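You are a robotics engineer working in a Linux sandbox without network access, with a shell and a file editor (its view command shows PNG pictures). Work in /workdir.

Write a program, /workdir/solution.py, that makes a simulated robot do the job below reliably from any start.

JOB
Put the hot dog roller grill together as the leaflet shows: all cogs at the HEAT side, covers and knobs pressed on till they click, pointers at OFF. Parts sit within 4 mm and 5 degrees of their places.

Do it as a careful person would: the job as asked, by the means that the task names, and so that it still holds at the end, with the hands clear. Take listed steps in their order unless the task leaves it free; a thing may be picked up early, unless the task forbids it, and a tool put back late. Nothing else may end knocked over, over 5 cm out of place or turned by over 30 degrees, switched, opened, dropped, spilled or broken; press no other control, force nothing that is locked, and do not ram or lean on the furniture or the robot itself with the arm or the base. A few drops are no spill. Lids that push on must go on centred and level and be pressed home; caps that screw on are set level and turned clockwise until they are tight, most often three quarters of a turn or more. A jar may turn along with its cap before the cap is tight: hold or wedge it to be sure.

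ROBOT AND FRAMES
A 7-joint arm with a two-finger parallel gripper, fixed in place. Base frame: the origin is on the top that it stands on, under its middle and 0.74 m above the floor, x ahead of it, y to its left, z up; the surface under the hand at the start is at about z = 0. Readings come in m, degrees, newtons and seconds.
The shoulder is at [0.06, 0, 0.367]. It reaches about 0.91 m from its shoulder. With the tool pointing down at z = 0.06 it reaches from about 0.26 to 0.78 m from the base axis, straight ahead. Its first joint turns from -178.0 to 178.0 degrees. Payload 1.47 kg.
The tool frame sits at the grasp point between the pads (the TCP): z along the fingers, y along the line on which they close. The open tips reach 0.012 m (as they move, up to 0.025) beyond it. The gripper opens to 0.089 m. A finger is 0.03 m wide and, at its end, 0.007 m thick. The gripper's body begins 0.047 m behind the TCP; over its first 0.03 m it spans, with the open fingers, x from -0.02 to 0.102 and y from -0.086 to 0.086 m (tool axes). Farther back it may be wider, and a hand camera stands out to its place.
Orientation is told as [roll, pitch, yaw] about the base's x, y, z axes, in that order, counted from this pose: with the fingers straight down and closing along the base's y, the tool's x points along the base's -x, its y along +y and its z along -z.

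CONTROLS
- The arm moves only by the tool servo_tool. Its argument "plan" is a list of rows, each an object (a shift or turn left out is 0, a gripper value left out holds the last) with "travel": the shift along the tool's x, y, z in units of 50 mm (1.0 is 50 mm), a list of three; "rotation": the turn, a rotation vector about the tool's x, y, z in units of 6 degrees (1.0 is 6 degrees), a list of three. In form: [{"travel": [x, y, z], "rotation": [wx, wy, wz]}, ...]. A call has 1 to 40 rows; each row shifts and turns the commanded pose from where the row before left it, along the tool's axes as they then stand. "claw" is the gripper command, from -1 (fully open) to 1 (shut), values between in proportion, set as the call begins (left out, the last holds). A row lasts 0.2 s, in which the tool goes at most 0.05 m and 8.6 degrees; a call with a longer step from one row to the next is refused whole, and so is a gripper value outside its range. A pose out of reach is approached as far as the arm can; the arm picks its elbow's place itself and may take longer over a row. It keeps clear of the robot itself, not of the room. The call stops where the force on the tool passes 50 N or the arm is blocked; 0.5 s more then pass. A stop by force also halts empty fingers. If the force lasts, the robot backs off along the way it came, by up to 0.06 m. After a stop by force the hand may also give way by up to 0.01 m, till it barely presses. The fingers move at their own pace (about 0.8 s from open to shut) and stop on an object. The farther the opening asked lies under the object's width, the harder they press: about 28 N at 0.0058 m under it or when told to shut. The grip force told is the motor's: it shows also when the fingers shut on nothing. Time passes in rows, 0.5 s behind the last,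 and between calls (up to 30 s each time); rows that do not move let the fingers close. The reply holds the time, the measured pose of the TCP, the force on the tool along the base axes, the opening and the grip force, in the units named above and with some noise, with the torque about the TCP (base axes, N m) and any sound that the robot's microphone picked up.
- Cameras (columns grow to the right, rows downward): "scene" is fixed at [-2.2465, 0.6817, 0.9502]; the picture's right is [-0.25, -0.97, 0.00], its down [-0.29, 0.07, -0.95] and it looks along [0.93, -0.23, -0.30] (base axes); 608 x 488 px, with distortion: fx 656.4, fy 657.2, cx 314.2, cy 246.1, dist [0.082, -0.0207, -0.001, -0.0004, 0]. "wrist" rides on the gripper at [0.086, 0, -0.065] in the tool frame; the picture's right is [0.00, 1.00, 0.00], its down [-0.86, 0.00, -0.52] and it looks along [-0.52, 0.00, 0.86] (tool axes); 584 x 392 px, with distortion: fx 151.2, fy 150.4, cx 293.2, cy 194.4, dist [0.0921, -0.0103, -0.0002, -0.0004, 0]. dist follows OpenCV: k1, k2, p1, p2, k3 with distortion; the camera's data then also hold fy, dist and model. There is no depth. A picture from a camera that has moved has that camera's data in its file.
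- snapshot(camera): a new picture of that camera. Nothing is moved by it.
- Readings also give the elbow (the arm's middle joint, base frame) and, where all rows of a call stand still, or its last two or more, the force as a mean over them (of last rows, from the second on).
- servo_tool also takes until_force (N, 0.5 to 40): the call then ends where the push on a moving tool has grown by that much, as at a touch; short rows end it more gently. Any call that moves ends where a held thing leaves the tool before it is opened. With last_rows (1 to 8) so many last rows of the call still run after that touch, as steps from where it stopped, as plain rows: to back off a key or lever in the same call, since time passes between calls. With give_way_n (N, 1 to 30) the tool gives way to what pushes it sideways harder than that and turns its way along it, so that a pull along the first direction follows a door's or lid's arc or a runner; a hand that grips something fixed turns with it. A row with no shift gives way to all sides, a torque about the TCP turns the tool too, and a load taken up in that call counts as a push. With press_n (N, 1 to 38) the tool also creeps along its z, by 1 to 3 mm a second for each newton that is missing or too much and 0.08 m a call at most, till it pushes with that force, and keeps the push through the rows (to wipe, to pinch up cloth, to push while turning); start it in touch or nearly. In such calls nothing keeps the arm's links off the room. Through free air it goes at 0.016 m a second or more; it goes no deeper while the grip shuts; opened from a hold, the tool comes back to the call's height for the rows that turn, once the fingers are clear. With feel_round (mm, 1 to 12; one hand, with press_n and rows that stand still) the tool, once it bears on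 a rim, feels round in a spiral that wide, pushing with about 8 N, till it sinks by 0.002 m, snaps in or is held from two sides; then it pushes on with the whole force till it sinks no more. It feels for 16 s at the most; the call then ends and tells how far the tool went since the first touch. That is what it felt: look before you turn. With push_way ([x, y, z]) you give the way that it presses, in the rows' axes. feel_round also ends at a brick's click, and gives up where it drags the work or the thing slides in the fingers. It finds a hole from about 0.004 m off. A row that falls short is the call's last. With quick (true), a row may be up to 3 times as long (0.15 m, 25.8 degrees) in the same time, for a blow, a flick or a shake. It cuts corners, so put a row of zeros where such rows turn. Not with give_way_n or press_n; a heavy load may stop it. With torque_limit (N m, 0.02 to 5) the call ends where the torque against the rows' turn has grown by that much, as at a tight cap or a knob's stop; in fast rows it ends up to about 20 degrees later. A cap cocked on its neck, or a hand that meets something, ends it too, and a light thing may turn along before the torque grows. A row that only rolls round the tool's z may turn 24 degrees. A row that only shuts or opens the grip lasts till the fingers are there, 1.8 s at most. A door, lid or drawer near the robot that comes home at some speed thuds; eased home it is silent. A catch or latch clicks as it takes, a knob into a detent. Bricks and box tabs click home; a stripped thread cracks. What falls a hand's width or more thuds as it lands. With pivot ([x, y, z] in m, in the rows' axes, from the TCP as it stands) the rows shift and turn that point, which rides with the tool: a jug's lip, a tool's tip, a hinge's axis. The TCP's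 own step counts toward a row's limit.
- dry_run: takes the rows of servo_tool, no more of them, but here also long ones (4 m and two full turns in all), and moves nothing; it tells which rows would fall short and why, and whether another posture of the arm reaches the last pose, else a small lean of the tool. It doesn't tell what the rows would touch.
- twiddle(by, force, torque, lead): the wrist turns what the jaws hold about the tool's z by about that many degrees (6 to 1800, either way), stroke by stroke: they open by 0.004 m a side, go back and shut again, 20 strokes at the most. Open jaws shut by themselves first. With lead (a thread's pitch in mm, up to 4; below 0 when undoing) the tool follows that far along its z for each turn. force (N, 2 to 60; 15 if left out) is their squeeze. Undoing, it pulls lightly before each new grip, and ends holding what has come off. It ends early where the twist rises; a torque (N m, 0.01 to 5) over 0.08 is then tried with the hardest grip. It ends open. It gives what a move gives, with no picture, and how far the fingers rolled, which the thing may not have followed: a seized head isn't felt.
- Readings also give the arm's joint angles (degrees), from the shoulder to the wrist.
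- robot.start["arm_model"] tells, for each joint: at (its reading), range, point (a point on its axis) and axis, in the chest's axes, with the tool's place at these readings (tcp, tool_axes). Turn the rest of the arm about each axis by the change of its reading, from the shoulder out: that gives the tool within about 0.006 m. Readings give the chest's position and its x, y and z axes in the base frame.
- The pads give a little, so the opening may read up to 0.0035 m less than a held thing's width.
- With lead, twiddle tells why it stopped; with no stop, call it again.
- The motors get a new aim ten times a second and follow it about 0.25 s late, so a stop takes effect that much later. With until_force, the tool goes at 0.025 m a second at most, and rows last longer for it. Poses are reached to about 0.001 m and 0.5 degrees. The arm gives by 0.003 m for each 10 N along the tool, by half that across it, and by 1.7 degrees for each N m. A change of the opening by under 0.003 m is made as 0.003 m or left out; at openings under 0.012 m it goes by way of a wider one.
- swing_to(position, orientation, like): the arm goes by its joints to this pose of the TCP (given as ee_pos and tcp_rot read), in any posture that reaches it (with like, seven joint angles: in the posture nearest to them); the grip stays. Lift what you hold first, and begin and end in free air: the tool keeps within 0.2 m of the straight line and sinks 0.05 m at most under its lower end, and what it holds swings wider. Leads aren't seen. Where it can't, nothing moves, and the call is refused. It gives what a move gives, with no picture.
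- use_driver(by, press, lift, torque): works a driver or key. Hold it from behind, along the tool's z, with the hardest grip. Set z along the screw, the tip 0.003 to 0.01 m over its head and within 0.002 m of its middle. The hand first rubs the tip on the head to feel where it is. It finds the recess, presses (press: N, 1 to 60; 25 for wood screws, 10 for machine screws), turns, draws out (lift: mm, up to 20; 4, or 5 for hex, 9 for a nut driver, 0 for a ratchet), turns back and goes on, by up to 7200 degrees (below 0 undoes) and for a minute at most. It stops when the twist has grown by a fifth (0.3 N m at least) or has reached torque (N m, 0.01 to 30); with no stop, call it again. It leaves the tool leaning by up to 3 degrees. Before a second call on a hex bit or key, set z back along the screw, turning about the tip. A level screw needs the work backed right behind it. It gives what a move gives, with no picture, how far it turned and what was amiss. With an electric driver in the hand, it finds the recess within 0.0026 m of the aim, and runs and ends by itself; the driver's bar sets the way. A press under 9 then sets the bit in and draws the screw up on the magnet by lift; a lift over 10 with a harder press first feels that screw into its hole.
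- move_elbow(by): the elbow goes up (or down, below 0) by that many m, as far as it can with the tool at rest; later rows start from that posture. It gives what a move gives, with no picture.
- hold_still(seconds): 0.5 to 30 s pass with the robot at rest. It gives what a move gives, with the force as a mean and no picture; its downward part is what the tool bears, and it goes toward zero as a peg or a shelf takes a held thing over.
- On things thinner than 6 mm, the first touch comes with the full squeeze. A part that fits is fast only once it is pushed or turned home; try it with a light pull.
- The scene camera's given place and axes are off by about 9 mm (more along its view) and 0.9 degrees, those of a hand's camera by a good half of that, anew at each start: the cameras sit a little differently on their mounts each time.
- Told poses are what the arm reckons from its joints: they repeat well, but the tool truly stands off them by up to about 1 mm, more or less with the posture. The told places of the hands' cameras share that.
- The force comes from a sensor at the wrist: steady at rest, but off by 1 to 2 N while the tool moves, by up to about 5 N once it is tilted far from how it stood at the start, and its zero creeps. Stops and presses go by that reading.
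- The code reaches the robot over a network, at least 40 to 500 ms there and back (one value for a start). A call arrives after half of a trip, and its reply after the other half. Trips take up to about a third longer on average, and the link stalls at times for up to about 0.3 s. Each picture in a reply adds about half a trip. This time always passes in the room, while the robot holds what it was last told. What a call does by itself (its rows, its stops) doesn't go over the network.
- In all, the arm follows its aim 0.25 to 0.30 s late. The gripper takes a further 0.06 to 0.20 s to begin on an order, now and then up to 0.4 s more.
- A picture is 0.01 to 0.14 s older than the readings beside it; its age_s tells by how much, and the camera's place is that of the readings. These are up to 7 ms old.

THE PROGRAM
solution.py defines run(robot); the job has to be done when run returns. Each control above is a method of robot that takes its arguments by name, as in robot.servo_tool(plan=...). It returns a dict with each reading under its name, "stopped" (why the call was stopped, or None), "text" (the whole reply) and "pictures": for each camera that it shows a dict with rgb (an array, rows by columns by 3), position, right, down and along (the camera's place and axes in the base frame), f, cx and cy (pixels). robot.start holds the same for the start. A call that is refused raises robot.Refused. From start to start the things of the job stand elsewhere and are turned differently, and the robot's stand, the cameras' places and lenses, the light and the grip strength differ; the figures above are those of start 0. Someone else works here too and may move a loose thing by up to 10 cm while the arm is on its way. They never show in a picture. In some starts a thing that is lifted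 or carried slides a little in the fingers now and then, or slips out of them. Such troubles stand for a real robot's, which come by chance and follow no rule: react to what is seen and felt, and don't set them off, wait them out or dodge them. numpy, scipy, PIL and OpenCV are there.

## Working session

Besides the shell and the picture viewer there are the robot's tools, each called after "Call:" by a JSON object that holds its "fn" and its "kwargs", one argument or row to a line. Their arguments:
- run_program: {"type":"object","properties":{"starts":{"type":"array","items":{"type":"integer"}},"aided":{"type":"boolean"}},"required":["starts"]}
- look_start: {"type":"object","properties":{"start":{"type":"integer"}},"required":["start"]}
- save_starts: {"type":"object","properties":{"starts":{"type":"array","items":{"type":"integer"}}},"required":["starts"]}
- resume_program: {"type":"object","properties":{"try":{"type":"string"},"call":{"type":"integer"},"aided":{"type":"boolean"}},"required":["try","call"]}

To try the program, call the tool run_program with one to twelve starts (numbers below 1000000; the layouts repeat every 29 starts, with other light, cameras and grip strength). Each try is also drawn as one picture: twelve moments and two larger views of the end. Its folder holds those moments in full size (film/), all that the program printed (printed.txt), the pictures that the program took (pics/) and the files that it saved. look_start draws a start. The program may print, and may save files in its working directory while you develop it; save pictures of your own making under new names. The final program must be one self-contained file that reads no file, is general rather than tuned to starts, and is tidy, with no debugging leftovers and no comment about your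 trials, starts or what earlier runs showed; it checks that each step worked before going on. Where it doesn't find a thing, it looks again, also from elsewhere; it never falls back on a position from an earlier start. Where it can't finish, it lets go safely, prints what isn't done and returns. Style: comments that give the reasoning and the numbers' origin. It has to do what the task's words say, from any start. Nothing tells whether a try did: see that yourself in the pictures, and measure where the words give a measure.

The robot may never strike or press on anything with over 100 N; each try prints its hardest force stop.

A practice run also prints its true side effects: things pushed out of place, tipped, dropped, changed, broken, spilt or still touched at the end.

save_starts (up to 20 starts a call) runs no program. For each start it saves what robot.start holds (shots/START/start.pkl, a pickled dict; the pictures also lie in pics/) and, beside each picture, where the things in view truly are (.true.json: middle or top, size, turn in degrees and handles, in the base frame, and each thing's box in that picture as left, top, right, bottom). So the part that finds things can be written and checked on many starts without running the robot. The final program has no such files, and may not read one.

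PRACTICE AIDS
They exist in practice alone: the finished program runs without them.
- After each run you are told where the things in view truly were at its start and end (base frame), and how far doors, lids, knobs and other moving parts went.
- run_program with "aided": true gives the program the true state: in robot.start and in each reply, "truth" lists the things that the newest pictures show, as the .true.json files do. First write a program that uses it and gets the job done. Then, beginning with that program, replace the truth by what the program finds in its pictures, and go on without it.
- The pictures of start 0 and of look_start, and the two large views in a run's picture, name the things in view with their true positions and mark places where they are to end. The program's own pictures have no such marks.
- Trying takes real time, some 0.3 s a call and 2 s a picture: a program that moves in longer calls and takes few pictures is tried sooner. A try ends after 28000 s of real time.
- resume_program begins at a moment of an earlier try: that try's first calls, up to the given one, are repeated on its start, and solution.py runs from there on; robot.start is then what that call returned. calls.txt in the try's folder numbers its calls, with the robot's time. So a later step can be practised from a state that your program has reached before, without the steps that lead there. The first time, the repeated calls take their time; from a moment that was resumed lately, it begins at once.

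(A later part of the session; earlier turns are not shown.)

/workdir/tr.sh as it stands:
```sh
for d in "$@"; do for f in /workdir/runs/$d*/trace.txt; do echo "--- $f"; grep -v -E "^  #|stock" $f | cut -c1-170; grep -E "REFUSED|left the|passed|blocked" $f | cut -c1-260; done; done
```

```bash
cd /workdir && for s in 30 35; do echo "#### $s"; sh tr.sh 018_start$s | cut -c1-220; done
```

```text
#### 30
--- /workdir/runs/018_start30/trace.txt
first 0.7830508474576271
grill [ 0.271  -0.2191] -86.2 0.88 [ 5.7 -1.5  0.7] [-0.28  0.32 -0.39]
== drip pan [0.   0.03]
  refind [0.  1.1 0. ] 0.2 0.99 TRUE[-1.8 -0.5 0.0] yaw-0.1 tilt0
  plan True [0.45 -85.07 0.03 34.88 0.00 0.00] [0.28 -53.81 0.08 32.40 0.00 0.00]
  refind [0.3 0.3 0. ] 0.0 0.98 TRUE[-2.1 -0.7 0.0] yaw-0.1 tilt0
  grip [-0.8 -0.  -0. ] [-0.  0. -0.] 0.88 TRUE[2.3 -0.4 0.6] yaw-0.1 tilt1
  route [(0.45, -85.08, 0.12, 34.83), (0.43, -82.25, 0.12, 34.6), (0.43, -82.25, 0.17, 34.6), (0.28, -53.9, 0.17, 32.31)]
  grip [1. 0. 0.] [-0. -0.  0.] 0.61 TRUE[1.2 -0.6 2.0] yaw0.4 tilt1
  check grill [-0.4 -1.1  0. ] -0.03 1.0
  local grill [-0.6 -0.9  0.4] -0.03 1.0
  touch at [0.7 0.2 0.1] 0.3 [0.5, 0.1, 2.0] [0.17, -0.03, -0.06]
  RESULT drip pan False [ 0.3 -1.1  0.4] -0.2 0.92 TRUE[0.9 -0.0 -0.0] yaw0.2 tilt0
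== roller [0.0004 0.102 ]
  refind [ 1.1 -2.2  0. ] -0.3 0.77 TRUE[-1.0 1.6 0.0] yaw-0.2 tilt3
  plan True [0.31 35.86 0.04 49.62 0.00 0.00] [0.39 -36.08 0.10 50.13 0.00 0.00]
  refind [-0.1  0.6  0. ] 0.3 0.58 TRUE[-0.9 1.0 0.0] yaw-0.5 tilt3
  grip [-0.8  0.   0. ] [0. 0. 0.] 1 TRUE[-0.3 -0.7 0.2] yaw-0.5 tilt3
  route [(0.31, 35.96, 0.09, 49.42), (0.25, 17.93, 0.09, 49.42), (0.28, 6.54, 0.09, 49.55), (0.28, 6.54, 0.15, 49.55), (0.39, -36.17, 0.15, 50.04)]
  grip [-0.5  0.  -0. ] [ 0. -0.  0.] 1 TRUE[-0.5 -0.4 0.3] yaw0.2 tilt2
  check grill [-0.  -0.8  0. ] 0.0 0.95
  local grill [-0.1 -0.6  0.2] 0.01 0.95
  touch at [ 0.3 -0.4  0.6] 0.4 [-0.9, -0.1, 0.5] [-0.2, 0.0, -0.08]
  RESULT roller False [0.4 0.7 3.3] 0.0 0.5 TRUE[0.2 -0.9 0.0] yaw0.2 tilt5
== roller [0.0004 0.066 ]
TROUBLE roller: no roller is to be seen
  refind [1.1 2.2 0. ] 1.1 0.77 TRUE[-0.6 -0.0 0.0] yaw-0.3 tilt3
  plan True [0.27 29.66 0.04 43.33 0.00 0.00] [0.34 -35.83 0.10 -129.62 0.00 0.00]
  refind [ 0.  -0.1  0. ] 0.2 0.6 TRUE[-0.6 0.0 0.0] yaw-0.5 tilt3
  grip [ 0.1 -0.   0. ] [ 0. -0. -0.] 1 TRUE[0.5 -0.6 0.6] yaw0.4 tilt1
  route [(0.27, 29.67, 0.09, 43.2), (0.25, 13.29, 0.09, 43.2), (0.28, -3.08, 0.09, -14.41), (0.28, -3.08, 0.16, -14.41), (0.34, -35.84, 0.16, -129.63)]
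  grip [-0.7  0.   0. ] [ 0. -0. -0.] 0.97 TRUE[-0.0 0.1 0.1] yaw0.3 tilt1
  check grill [ 0.4 -1.4  0. ] 0.01 0.97
  local grill [ 0.6 -0.5  0.7] -0.02 0.98
  touch at [ 0.3 -0.4 -0.9] 0.3 [-1.0, 0.3, 2.0] [0.41, 0.0, -0.05]
  RESULT roller False [-0.1 -0.7  2.8] 0.1 0.29 TRUE[0.7 -2.0 0.0] yaw0.2 tilt11
== roller [0.0004 0.03  ]
  refind [ 0.  -0.7  0. ] -0.3 0.7 TRUE[-0.4 0.6 0.0] yaw-0.2 tilt3
  plan True [0.24 21.40 0.04 35.24 0.00 0.00] [0.34 -43.96 0.10 42.24 0.00 0.00]
  refind [-0.1 -0.2  0. ] 0.1 0.61 TRUE[-0.3 0.7 0.0] yaw-0.2 tilt3
  grip [ 0.2 -0.   0. ] [-0. -0.  0.] 0.69 TRUE[-0.2 0.1 0.3] yaw0.6 tilt2
  route [(0.24, 21.39, 0.12, 35.17), (0.25, 4.1, 0.12, 37.68), (0.25, 4.1, 0.15, 37.68), (0.25, -27.61, 0.15, 42.27), (0.34, -43.94, 0.15, 42.27)]
  grip [ 0.  0. -0.] [-0. -0. -0.] 1 TRUE[-0.6 -0.5 0.0] yaw0.0 tilt5
  check grill [-0. -1.  0.] -0.0 0.99
  local grill [-0.1 -0.6  0.4] 0.0 1.0
  touch at [ 0.4 -0.2 -0.1] 0.3 [-0.4, -0.4, -0.9] [-0.05, -0.02, -0.03]
  RESULT roller False [0.1 0.8 2.8] -0.2 0.29 TRUE[-0.6 -1.0 0.0] yaw0.2 tilt11
== roller [ 0.0004 -0.006 ]
  refind [ 0.5 -0.8  0. ] 0.3 0.6 TRUE[-0.8 -0.9 0.0] yaw-0.7 tilt3
  plan True [0.22 11.29 0.04 24.55 0.00 0.00] [0.31 -48.85 0.10 37.36 0.00 0.00]
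  refind [-0.4 -0.1  0. ] -0.1 0.51 TRUE[-0.3 -0.8 0.0] yaw-0.7 tilt3
TROUBLE roller: the part slipped out of the fingers
  DROPPED roller from [260 47 44] grill frame [-266 6 44] [([0.258, 0.048, 0.023], -14.0, 11, [0.004, 0.042]), ([0.248, 0.001, 0.023], 167.0, 5, [0.006, 0.041])]
  refind [-1.  0.  0.] -0.2 0.48 TRUE[1.2 0.8 -1.0] yaw-0.5 tilt11
  plan True [0.22 11.65 0.04 25.15 0.00 0.00] [0.31 -48.85 0.10 37.36 0.00 0.00]
  refind [ 0.5 -0.7  0. ] -0.0 0.53 TRUE[0.7 1.5 -1.0] yaw-0.5 tilt11
  grip [ 1.4 -0.   0. ] [ 0. -0.  0.] 0.57 TRUE[0.3 -0.2 1.0] yaw-0.3 tilt12
  route [(0.22, 11.42, 0.15, 24.96), (0.23, 0.15, 0.15, 28.1), (0.23, 0.15, 0.16, 28.1), (0.25, -33.66, 0.16, 37.52), (0.31, -48.69, 0.16, 37.52)]
  grip [ 0.4 -0.   0. ] [0. 0. 0.] 0.68 TRUE[-0.3 -0.4 5.4] yaw0.1 tilt12
  check grill [-0.2 -0.8  0. ] 0.0 1.0
  local grill [-0.2 -0.7  0.2] 0.0 1.0
  touch at [ 0.3 -0.3 10. ] 0.7 [-0.3, -0.4, -1.5] [0.03, -0.04, -0.01]
  grip [-0.  0.  0.] [-0. -0.  0.] 0.89 TRUE[-0.6 0.2 4.5] yaw0.2 tilt11
  check grill [-0.3 -0.6  0. ] -0.01 0.99
  local grill [-0.3 -0.5  0.2] -0.01 0.99
  touch at [ 0.4 -0.1  3.5] 1.1 [-0.9, -0.4, 0.1] [0.16, -0.04, 0.02]
  RESULT roller False [-0.6  1.6 -0.1] -0.3 0.29 TRUE[-0.9 -0.0 0.0] yaw0.2 tilt11
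== roller [ 0.0004 -0.042 ]
  refind [-0.3  0.5  0. ] -0.4 0.57 TRUE[-0.4 -2.0 -1.0] yaw-0.2 tilt5
  plan True [0.20 -1.24 0.04 11.59 0.00 0.00] [0.27 -50.83 0.10 -144.62 0.00 0.00]
  refind [-0. -3.  0.] -0.8 0.47 TRUE[-0.4 1.0 -1.0] yaw0.6 tilt5
  grip [-0.2 -0.   0. ] [-0. -0. -0.] 1 TRUE[0.7 -0.7 -0.3] yaw0.3 tilt5
  draw out [19. -5.  0.]
  route [(0.22, -1.64, 0.15, 11.97), (0.23, -10.32, 0.15, -15.66), (0.23, -10.32, 0.16, -15.66), (0.25, -50.8, 0.16, -144.59), (0.27, -50.8, 0.16, -144.59)]
  grip [-0.4  0.  -0. ] [0. 0. 0.] 0.94 TRUE[0.1 -0.1 -0.6] yaw0.1 tilt5
  check grill [-0.2 -0.7  0. ] 0.04 0.91
  local grill [-0.1 -0.5  0.3] 0.04 0.9
  touch at [ 0.  -0.5 -0.2] 0.4 [-1.4, -0.3, -0.6] [0.06, -0.02, -0.02]
  RESULT roller False [-1.6 -1.8  3.3] -0.7 0.55 TRUE[-0.3 -1.1 0.0] yaw0.2 tilt11
== bearing cover [-0.12  0.03]
  refind [-0.7  2.2  0. ] -0.0 0.97 TRUE[-1.3 0.6 0.0] yaw-0.6 tilt0
  plan True [0.60 -59.87 0.03 32.54 0.00 0.00] [0.27 -21.33 0.13 -25.12 0.00 0.00]
  refind [-0.1  0.4  0. ] -0.0 0.97 TRUE[-1.2 0.2 0.0] yaw-0.6 tilt0
  grip [-0.3  0.1  1. ] [ 0.   0.7 -0.1] 0.76 TRUE[0.5 -0.4 -1.6] yaw0.2 tilt0
  route [(0.6, -59.91, 0.09, 32.52), (0.55, -59.91, 0.09, -24.91), (0.55, -59.91, 0.09, -24.91), (0.55, -59.91, 0.16, -24.91), (0.27, -21.26, 0.16, -24.91)]
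  grip [ 0.3  0.6 -0.3] [-0.  -0.9 -0.2] 0.47 TRUE[0.4 0.2 0.5] yaw0.3 tilt1
  check grill [0.6 0.  0. ] -0.27 0.83
  local grill [ 0.3 -0.   0.1] -0.03 0.81
  touch at [ 0.1 -0.5  1.4] 0.1 [-0.7, -0.5, 0.4] [0.02, -0.05, 0.0]
  RESULT bearing cover True [-1.  -0.3  0.3] -0.2 0.5 TRUE[-1.1 -0.6 -0.0] yaw-0.8 tilt0
== bearing cover [0.12 0.03]
  refind [-0.7  1.7  0. ] -0.1 0.97 TRUE[-0.7 1.1 0.0] yaw-0.5 tilt0
  plan True [0.66 -55.64 0.03 39.86 0.00 0.00] [0.43 -51.95 0.13 -55.75 0.00 0.00]
  refind [0.2 0.5 0. ] -0.0 0.97 TRUE[-0.9 0.6 0.0] yaw-0.5 tilt0
  grip [-0.2 -0.3  0.7] [ 0.   0.  -0.1] 0.92 TRUE[1.1 0.4 -1.1] yaw0.2 tilt0
  route [(0.66, -55.66, 0.09, 39.84), (0.55, -55.66, 0.09, -55.66), (0.5, -54.07, 0.09, -55.66), (0.5, -54.07, 0.15, -55.66), (0.43, -51.95, 0.15, -55.66)]
  grip [0.7 0.8 0.6] [ 0.   0.5 -0.1] 0.89 TRUE[-0.6 0.5 -0.4] yaw0.1 tilt0
  check grill [0. 0. 0.] 0.0 0.0
  local grill [0. 0. 0.] 0.0 0.0
  touch at [-0.1 -0.6  0.7] 0.2 [-1.4, -0.3, 0.5] [0.02, -0.04, 0.0]
  RESULT bearing cover False [-1.  -0.4  0.9] 0.0 0.71 TRUE[-1.0 -1.1 1.0] yaw0.2 tilt0
== control knob [-0.085 -0.108]
  refind [ 2.8 -0.7  0. ] -0.6 1.0 TRUE[0.8 0.7 0.0] yaw-0.9 tilt0
    pointing [[-1.2, 1.0]]
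  plan True [0.70 -78.52 0.03 90.77 0.08 6.00] [0.17 -54.67 0.08 -53.46 -3.57 -4.82]
  refind [-0.   0.1  0. ] -0.3 0.51 TRUE[26.6 90.0 0.0] yaw1.6 tilt0
TROUBLE control knob: the control knob is not where it was seen
  refind [-2.3  3.2  0. ] -50.2 1.0 TRUE[-0.0 -1.1 0.0] yaw2.1 tilt0
    pointing [[-0.36, 0.99]]
  plan False [0.76 -64.62 0.03 0.88 20.00 -0.31] [0.64 -65.58 0.03 -50.58 12.70 15.45]
  refind [-0.3 -0.2  0. ] 1.2 0.98 TRUE[0.2 -0.9 0.0] yaw1.3 tilt0
    pointing [[0.97, 0.98], [-1.19, 0.99]]
  grip [ 0.3  0.1 -0.1] [-0. -0.  0.] 1.0 TRUE[0.3 0.2 0.1] yaw1.5 tilt0
  route [(0.76, -64.65, 0.09, -0.26), (0.65, -65.59, 0.09, -50.59), (0.64, -65.59, 0.09, -50.59), (0.64, -65.59, 0.09, -50.59)]
  refind [-0.1 -0.9  0. ] 1.9 1.0 TRUE[-1.6 0.0 0.0] yaw-0.9 tilt0
    pointing [[-1.39, 0.99]]
  plan True [0.65 -64.84 0.03 -60.30 -2.97 -5.21] [0.17 -54.67 0.08 -53.46 -3.57 -4.82]
  refind [0.  0.1 0. ] 0.1 1.0 TRUE[-1.7 -0.1 0.0] yaw0.4 tilt0
    pointing [[0.2, 0.98], [-0.18, 0.99]]
  grip [-0.2  0.3  0.5] [ 0. -0.  0.] 0.93 TRUE[-0.5 0.7 -0.2] yaw0.6 tilt0
  route [(0.65, -64.83, 0.07, -60.44), (0.5, -64.83, 0.07, -60.44), (0.5, -64.83, 0.16, -60.44), (0.25, -64.83, 0.16, -60.44), (0.17, -54.55, 0.16, -53.34)]
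  grip [-0.  -0.2 -0.1] [-0.  0.  0.] 0.8 TRUE[-0.7 0.7 1.7] yaw0.3 tilt1
  check grill [ 1.2 -1.6  0. ] 0.07 1.0
  local grill [ 0.4 -1.   0.5] 0.02 1.0
  touch at [-0.3  0.2  2. ] 0.3 [0.3, 0.5, 0.4] [0.0, -0.01, -0.01]
  RESULT control knob True [0.3 0.1 2. ] 0.8 1.0 TRUE[-0.6 0.5 -0.4] yaw0.2 tilt0
== control knob [ 0.085 -0.108]
TROUBLE control knob: no control knob is to be seen
  refind [ 1.9 -1.1  0. ] -1.5 0.96 TRUE[1.2 1.5 0.0] yaw-1.3 tilt0
    pointing [[-1.02, 1.0]]
  plan True [0.78 -79.16 0.03 38.55 23.46 -18.70] [0.34 -72.56 0.08 -121.35 -15.61 25.62]
  refind [ 0.1 -0.   0. ] -0.5 0.92 TRUE[1.1 1.6 0.0] yaw0.3 tilt0
    pointing [[-0.57, 0.99], [0.54, 1.0]]
TROUBLE control knob: the part slipped out of the fingers
  DROPPED control knob from [202 -781 21] grill frame [556 -106 21] [([0.201, -0.783, 0.01], 106.0, 0, [0.0, 0.02]), ([0.157, -0.141, 0.06], -86.0, 0, [0.05, 0.07])]
TROUBLE control knob: no control knob is to be seen
  refind [ 2.4 -1.5  0. ] -6.4 0.84 TRUE[1.5 1.4 0.0] yaw-1.8 tilt0
    pointing [[-1.22, 1.0]]
  plan True [0.78 -79.19 0.03 34.22 24.81 -16.87] [0.34 -72.46 0.08 -126.25 -17.74 24.19]
  refind [-0.3  0.1  0. ] 0.2 0.93 TRUE[1.7 1.4 0.0] yaw-0.8 tilt0
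    pointing [[-0.79, 0.99], [-0.4, 1.0]]
  grip [ 0.9 -0.1 -1.1] [0. 0. 0.] 0.9 TRUE[0.7 -0.5 1.8] yaw-0.3 tilt0
  route [(0.78, -79.17, 0.09, 34.63), (0.45, -79.17, 0.09, -126.27), (0.43, -78.05, 0.09, -126.27), (0.43, -78.05, 0.14, -126.27), (0.34, -72.47, 0.14, -126.27)]
  grip [ 0.1  1.1 -0.2] [ 0. -0. -0.] 0.84 TRUE[-1.3 -0.6 2.4] yaw0.1 tilt0
  check grill [-0.  -0.9  0. ] 0.05 0.95
  local grill [ 0.4 -0.8  0.4] 0.04 0.95
  touch at [-0.2 -0.1  3.8] 0.1 [-0.4, 0.0, 0.1] [0.09, -0.11, -0.02]
  RESULT control knob True [-0.5 -0.2  3.4] 0.2 1.0 TRUE[-0.9 0.1 -0.4] yaw0.2 tilt0
cpu 113.285250696
  #164 servo plan=7 t262 [275.2 43.1 62.3] [0.0 0.1 166.7] F[-0.3 -0.3 -0.4] M[0.02 -0.04 -0.01] g0.0 q[12 5 -2 177 -3 -2 26] stopped in row 7: the held thing left the tool 
  #410 servo plan=7 t631 [207.8 -769.9 52.2] [-0.2 30.0 61.7] F[-0.3 0.2 -0.6] M[-0.06 -0.02 0.02] g0.0 q[-67 78 -18 48 -9 34 57] stopped in row 7: the held thing left the tool 
#### 35
--- /workdir/runs/018_start35/trace.txt
first 0.9417808219178082
grill [0.2853 0.0226] -83.5 0.95 [-2.4 -3.  -8.4] [ 0.09  0.22 -0.43]
== drip pan [0.   0.03]
  refind [-0.8 -0.4  0. ] 0.0 0.99 TRUE[-0.2 0.3 0.0] yaw-0.4 tilt0
  plan True [0.31 -59.92 0.03 41.72 0.00 0.00] [0.33 5.99 0.08 89.46 0.00 0.00]
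  refind [0.4 0.1 0. ] 0.1 0.94 TRUE[-0.6 0.2 0.0] yaw-0.4 tilt0
  grip [-0.8  0.   0. ] [ 0.  0. -0.] 0.93 TRUE[1.3 0.1 1.6] yaw-0.5 tilt1
  route [(0.31, -59.88, 0.11, 41.69), (0.31, -56.89, 0.11, 43.86), (0.31, -56.89, 0.17, 43.86), (0.33, 5.86, 0.17, 89.33)]
  grip [ 0.4 -0.   0. ] [-0. -0.  0.] 0.77 TRUE[0.8 0.0 1.2] yaw0.4 tilt1
  check grill [-0.8  0.1  0. ] -0.03 1.0
  local grill [-0.7  0.1 -0.1] -0.01 1.0
  touch at [ 0.1 -0.   0.1] 0.2 [-0.2, 0.2, 0.2] [-0.12, -0.04, -0.02]
  RESULT drip pan False [-0.2 -0.1  0. ] 0.0 0.96 TRUE[0.0 -0.1 0.0] yaw0.5 tilt0
== roller [0.0004 0.102 ]
  refind [ 0.2 -0.1  0. ] -0.2 0.76 TRUE[-1.0 1.5 0.0] yaw0.2 tilt3
  plan True [0.48 58.40 0.04 56.64 0.00 0.00] [0.33 3.12 0.10 86.60 0.00 0.00]
  refind [ 0.1 -0.1  0. ] 0.0 0.71 TRUE[-1.0 1.6 0.0] yaw0.2 tilt3
  grip [0. 0. 0.] [ 0.  0. -0.] 1 TRUE[-0.3 0.1 0.6] yaw0.2 tilt2
  route [(0.48, 58.39, 0.09, 56.61), (0.45, 44.57, 0.09, 86.6), (0.42, 32.73, 0.09, 86.6), (0.42, 32.73, 0.16, 86.6), (0.33, 3.12, 0.16, 86.6)]
  grip [0.1 0.  0. ] [ 0. -0.  0.] 1 TRUE[-1.1 0.1 0.4] yaw0.5 tilt2
  check grill [-0.3  0.   0. ] -0.04 1.0
  local grill [-0.3  0.  -0. ] -0.04 1.0
  touch at [0.3 0.6 0.5] 0.1 [-0.4, -0.3, -0.8] [-0.14, -0.07, 0.0]
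  RESULT roller False [-0.2  1.4  4. ] 0.2 0.43 TRUE[-1.0 1.4 0.0] yaw-0.5 tilt11
== roller [0.0004 0.066 ]
  refind [0.1 1.9 0. ] 0.2 0.65 TRUE[-0.1 -1.3 0.0] yaw0.0 tilt3
  plan True [0.44 55.04 0.04 53.09 0.00 0.00] [0.29 8.97 0.10 -87.56 0.00 0.00]
  refind [-0.2  0.   0. ] -0.1 0.57 TRUE[0.0 -1.3 0.0] yaw0.1 tilt3
  grip [-0.2 -0.   0. ] [ 0. -0.  0.] 1 TRUE[0.7 -0.1 0.3] yaw0.2 tilt3
  route [(0.44, 55.02, 0.09, 53.14), (0.4, 43.51, 0.09, 17.97), (0.4, 43.51, 0.16, 17.97), (0.29, 9.01, 0.16, -87.52)]
  grip [ 1.1  0.  -0. ] [ 0.  0. -0.] 1 TRUE[-0.9 -0.0 0.3] yaw-0.4 tilt3
  check grill [0.1 0.1 0. ] -0.02 0.96
  local grill [0.2 0.7 0.6] -0.03 0.96
  touch at [-0.   0.4 -0.1] 0.3 [-0.7, -0.4, 0.3] [-0.15, -0.09, -0.02]
  RESULT roller False [ 0.3 -0.   2.1] -0.5 0.27 TRUE[0.8 1.0 0.0] yaw-0.5 tilt11
== roller [0.0004 0.03  ]
  refind [ 0.2 -3.  -0. ] -0.7 0.71 TRUE[-0.7 0.7 0.0] yaw0.1 tilt2
  plan True [0.40 50.85 0.04 49.00 0.00 0.00] [0.26 2.17 0.10 85.64 0.00 0.00]
  refind [-0.   0.1  0. ] -0.1 0.67 TRUE[-0.6 0.7 0.0] yaw0.2 tilt2
TROUBLE roller: the part slipped out of the fingers
  DROPPED roller from [299 313 44] grill frame [-287 47 44] [([0.3, 0.314, 0.023], 2.0, 11, [0.004, 0.042]), ([0.3, 0.266, 0.024], 2.0, 3, [0.007, 0.04])]
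  refind [ 1.4 -0.8 -0. ] -0.3 0.79 TRUE[-0.3 1.5 -1.0] yaw0.3 tilt11
  plan True [0.40 50.67 0.04 48.96 0.00 0.00] [0.26 2.17 0.10 85.64 0.00 0.00]
  refind [-0.2 -0.1 -0. ] 0.0 0.73 TRUE[-0.1 1.7 -1.0] yaw0.2 tilt11
  grip [0.2 0.  0. ] [ 0.  0. -0.] 0.85 TRUE[-0.3 -0.2 0.3] yaw0.1 tilt11
  route [(0.4, 50.69, 0.09, 48.93), (0.35, 38.57, 0.09, 48.93), (0.35, 38.57, 0.09, 48.93), (0.35, 38.57, 0.16, 48.93), (0.26, 2.22, 0.16, 85.69)]
  grip [-0.1  0.   0. ] [-0. -0.  0.] 0.84 TRUE[-0.2 -0.7 0.3] yaw0.5 tilt11
  check grill [-0.6 -0.3  0. ] 0.01 0.99
  local grill [-0.7  0.2  0.6] 0.01 0.99
  touch at [ 0.1  0.6 -0. ] 0.1 [-0.2, -0.3, 0.3] [0.25, 0.03, 0.03]
  RESULT roller False [-1.1  0.7  3.2] 0.3 0.44 TRUE[-1.4 0.0 0.0] yaw-0.5 tilt11
== roller [ 0.0004 -0.006 ]
  refind [ 1.2 -1.1  0. ] -0.2 0.73 TRUE[-0.5 1.1 0.0] yaw0.2 tilt3
  plan True [0.37 45.98 0.04 44.19 0.00 0.00] [0.22 1.46 0.10 84.93 0.00 0.00]
  refind [-0.3 -0.2  0. ] -0.2 0.7 TRUE[-0.2 1.3 0.0] yaw0.4 tilt3
  grip [-0.3  0.   0. ] [ 0. -0.  0.] 0.5 TRUE[0.3 0.3 0.5] yaw-0.5 tilt3
  route [(0.37, 45.97, 0.09, 44.35), (0.35, 40.03, 0.09, 49.75), (0.35, 40.03, 0.16, 49.75), (0.22, 1.39, 0.16, 84.86)]
  grip [ 0.3  0.  -0. ] [-0.  0.  0.] 0.59 TRUE[-1.0 0.0 1.1] yaw0.3 tilt3
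  check grill [-0.5 -0.   0. ] 0.01 1.0
  local grill [-0.6  0.3  0.5] 0.01 1.0
  touch at [0.1 0.4 0.3] 0.1 [0.3, 0.3, 1.2] [0.41, 0.06, 0.0]
  RESULT roller False [-0.9  0.7  3.2] 0.4 0.48 TRUE[-1.4 0.8 0.0] yaw0.5 tilt11
== roller [ 0.0004 -0.042 ]
  refind [ 1.  -0.9  0. ] -0.8 0.52 TRUE[-0.7 2.2 -1.0] yaw1.1 tilt5
  plan True [0.34 41.55 0.04 40.62 -16.28 -18.97] [0.19 10.36 0.10 -86.17 -4.99 0.33]
  refind [-0.6  1.   0. ] 0.5 0.51 TRUE[-0.1 1.2 -1.0] yaw0.6 tilt5
  grip [-0.3 -0.   0. ] [ 0. -0.  0.] 1 TRUE[1.3 0.6 0.3] yaw-0.2 tilt5
  route [(0.34, 41.38, 0.08, 40.0), (0.33, 39.0, 0.08, 30.3), (0.33, 39.0, 0.16, 30.3), (0.19, 10.45, 0.16, -86.08)]
  grip [0.4 0.  0. ] [-0.  0.  0.] 1 TRUE[0.6 -0.2 0.4] yaw0.5 tilt35
  check grill [-0.   0.3  0. ] -0.01 0.98
  local grill [-0.   0.2 -0. ] -0.01 0.98
  touch at [-0.2  0.2  0.7] 0.1 [-0.5, -0.1, -1.0] [0.03, 0.04, -0.01]
  RESULT roller False [-1.  -1.3  2.1] -0.8 0.41 TRUE[-0.5 0.4 0.0] yaw-0.5 tilt34
== bearing cover [-0.12  0.03]
  refind [ 0.8 -0.   0. ] 0.0 0.98 TRUE[-0.3 -0.2 0.0] yaw-0.3 tilt0
  plan True [0.52 -40.04 0.03 26.62 0.00 0.00] [0.29 29.90 0.13 23.37 0.00 0.00]
  refind [-0.1  0.   0. ] -0.0 0.98 TRUE[-0.2 -0.2 0.0] yaw-0.3 tilt0
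  grip [0.2 0.9 0.3] [-0.   0.3  0. ] 0.91 TRUE[0.8 -0.6 -0.6] yaw-0.3 tilt0
  route [(0.52, -40.05, 0.09, 26.62), (0.47, -28.37, 0.09, 26.62), (0.47, -28.37, 0.15, 26.62), (0.45, -22.52, 0.15, 26.62), (0.29, 30.06, 0.15, 23.49)]
  grip [ 0.5 -0.3  0.7] [ 0.   0.5 -0.3] 0.47 TRUE[0.6 -0.7 -1.6] yaw-0.6 tilt0
  check grill [ 1.4 -0.1  0. ] -0.42 0.9
  local grill [0.6 0.  0.2] -0.04 0.84
  touch at [ 0.1 -0.2  0. ] 0.3 [0.0, -0.4, 1.0] [0.04, -0.03, 0.01]
  RESULT bearing cover True [ 0.3 -0.2  0.3] -0.1 0.5 TRUE[0.6 0.7 0.0] yaw-0.5 tilt0
== bearing cover [0.12 0.03]
TROUBLE bearing cover: no bearing cover is to be seen
TROUBLE bearing cover: no bearing cover is to be seen
  refind [0.5 0.4 0. ] -0.1 0.98 TRUE[-0.4 -0.4 0.0] yaw0.1 tilt0
  plan True [0.37 -45.71 0.03 70.44 0.00 0.00] [0.30 -17.95 0.13 -24.48 0.00 0.00]
  refind [0. 0. 0.] 0.0 0.97 TRUE[-0.4 -0.4 0.0] yaw0.1 tilt0
  grip [-0.2  0.2  0.8] [0.  0.1 0. ] 0.91 TRUE[0.4 -0.5 -1.3] yaw-0.1 tilt0
  route [(0.37, -45.71, 0.09, 70.43), (0.35, -45.71, 0.09, -24.43), (0.32, -31.8, 0.09, -24.43), (0.32, -31.8, 0.15, -24.43), (0.3, -17.9, 0.15, -24.43)]
  grip [0.1 0.3 0.5] [ 0.   0.8 -0.1] 0.77 TRUE[0.5 -0.6 -1.4] yaw-0.3 tilt0
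  check grill [ 0.  -0.3  0. ] 0.04 1.0
  local grill [ 0.  -0.2  0.1] 0.01 1.0
  touch at [ 0.2 -0.1  0. ] 0.3 [0.4, -0.3, 0.0] [0.01, 0.03, 0.01]
  RESULT bearing cover True [-0.1  0.2  0.1] -0.4 0.65 TRUE[0.3 0.2 0.0] yaw-0.5 tilt0
== control knob [-0.085 -0.108]
  refind [0.2 0.3 0. ] 7.4 1.0 TRUE[0.4 -0.4 0.0] yaw3.1 tilt0
    pointing [[2.89, 0.99]]
  plan True [0.41 -72.34 0.03 -156.14 10.97 -4.85] [0.15 41.37 0.08 -5.16 -11.95 -1.08]
  refind [ 0.2 -0.1  0. ] -2.2 1.0 TRUE[0.1 -0.3 0.0] yaw2.4 tilt0
    pointing [[2.28, 0.98], [2.21, 0.99]]
  grip [ 0.2  0.4 -0. ] [0. 0. 0.] 0.97 TRUE[-0.5 -0.4 -0.3] yaw-0.8 tilt0
  route [(0.41, -72.3, 0.08, -156.14), (0.25, -72.3, 0.08, -4.99), (0.23, -54.33, 0.08, -4.99), (0.23, -54.33, 0.16, -4.99), (0.15, 41.54, 0.16, -4.99)]
  grip [-0.1 -0.1 -0.7] [-0.  0.  0.] 0.33 TRUE[0.1 -0.4 0.4] yaw-0.5 tilt0
  check grill [ 0.  -0.1  0. ] 0.03 0.63
  local grill [ 0.  -0.1  0. ] 0.01 0.6
  touch at [0.2 0.7 1.6] 0.2 [0.6, -0.4, -0.6] [0.02, 0.06, -0.01]
  RESULT control knob False [-0.4 -1.6  0.8] -0.2 0.09 TRUE[0.7 0.1 1.6] yaw-0.5 tilt0
== control knob [ 0.085 -0.108]
  refind [0.1 0.  0. ] -0.3 1.0 TRUE[-0.2 0.3 0.0] yaw-1.2 tilt0
    pointing [[-1.02, 0.99]]
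  plan True [0.55 -56.94 0.03 -110.09 4.12 -11.27] [0.15 -30.42 0.08 8.06 -11.88 1.68]
  refind [0.  0.1 0. ] 2.9 1.0 TRUE[-0.2 0.3 0.0] yaw-3.0 tilt0
    pointing [[-2.05, 0.99], [-2.87, 0.99]]
  grip [ 0.3 -0.1  0.5] [ 0. -0.  0.] 0.96 TRUE[0.9 0.5 -0.4] yaw0.3 tilt0
  route [(0.55, -56.95, 0.09, -110.51), (0.25, -56.95, 0.09, 8.03), (0.23, -51.06, 0.09, 8.03), (0.23, -51.06, 0.16, 8.03), (0.15, -30.45, 0.16, 8.03)]
  grip [-0.1  0.  -0.7] [ 0. -0. -0.] 0.31 TRUE[1.1 0.0 0.3] yaw-0.5 tilt0
  check grill [-0.2 -0.2  0. ] -0.11 0.94
  local grill [-0.2 -0.1  0.1] -0.05 0.94
  touch at [-0.4  0.2  0.9] 0.1 [0.0, -0.5, 0.6] [0.02, 0.0, 0.0]
  RESULT control knob True [-1.   0.1  0.3] 0.0 0.07 TRUE[0.3 0.1 -0.4] yaw-0.5 tilt0
cpu 105.948875536
  #116 servo plan=7 t242 [315.0 313.7 62.1] [-0.1 -0.2 -178.0] F[-0.1 -0.1 -0.5] M[0.00 -0.04 0.00] g0.0 q[40 23 8 142 -11 16 57] stopped in row 7: the held thing left the tool 
```

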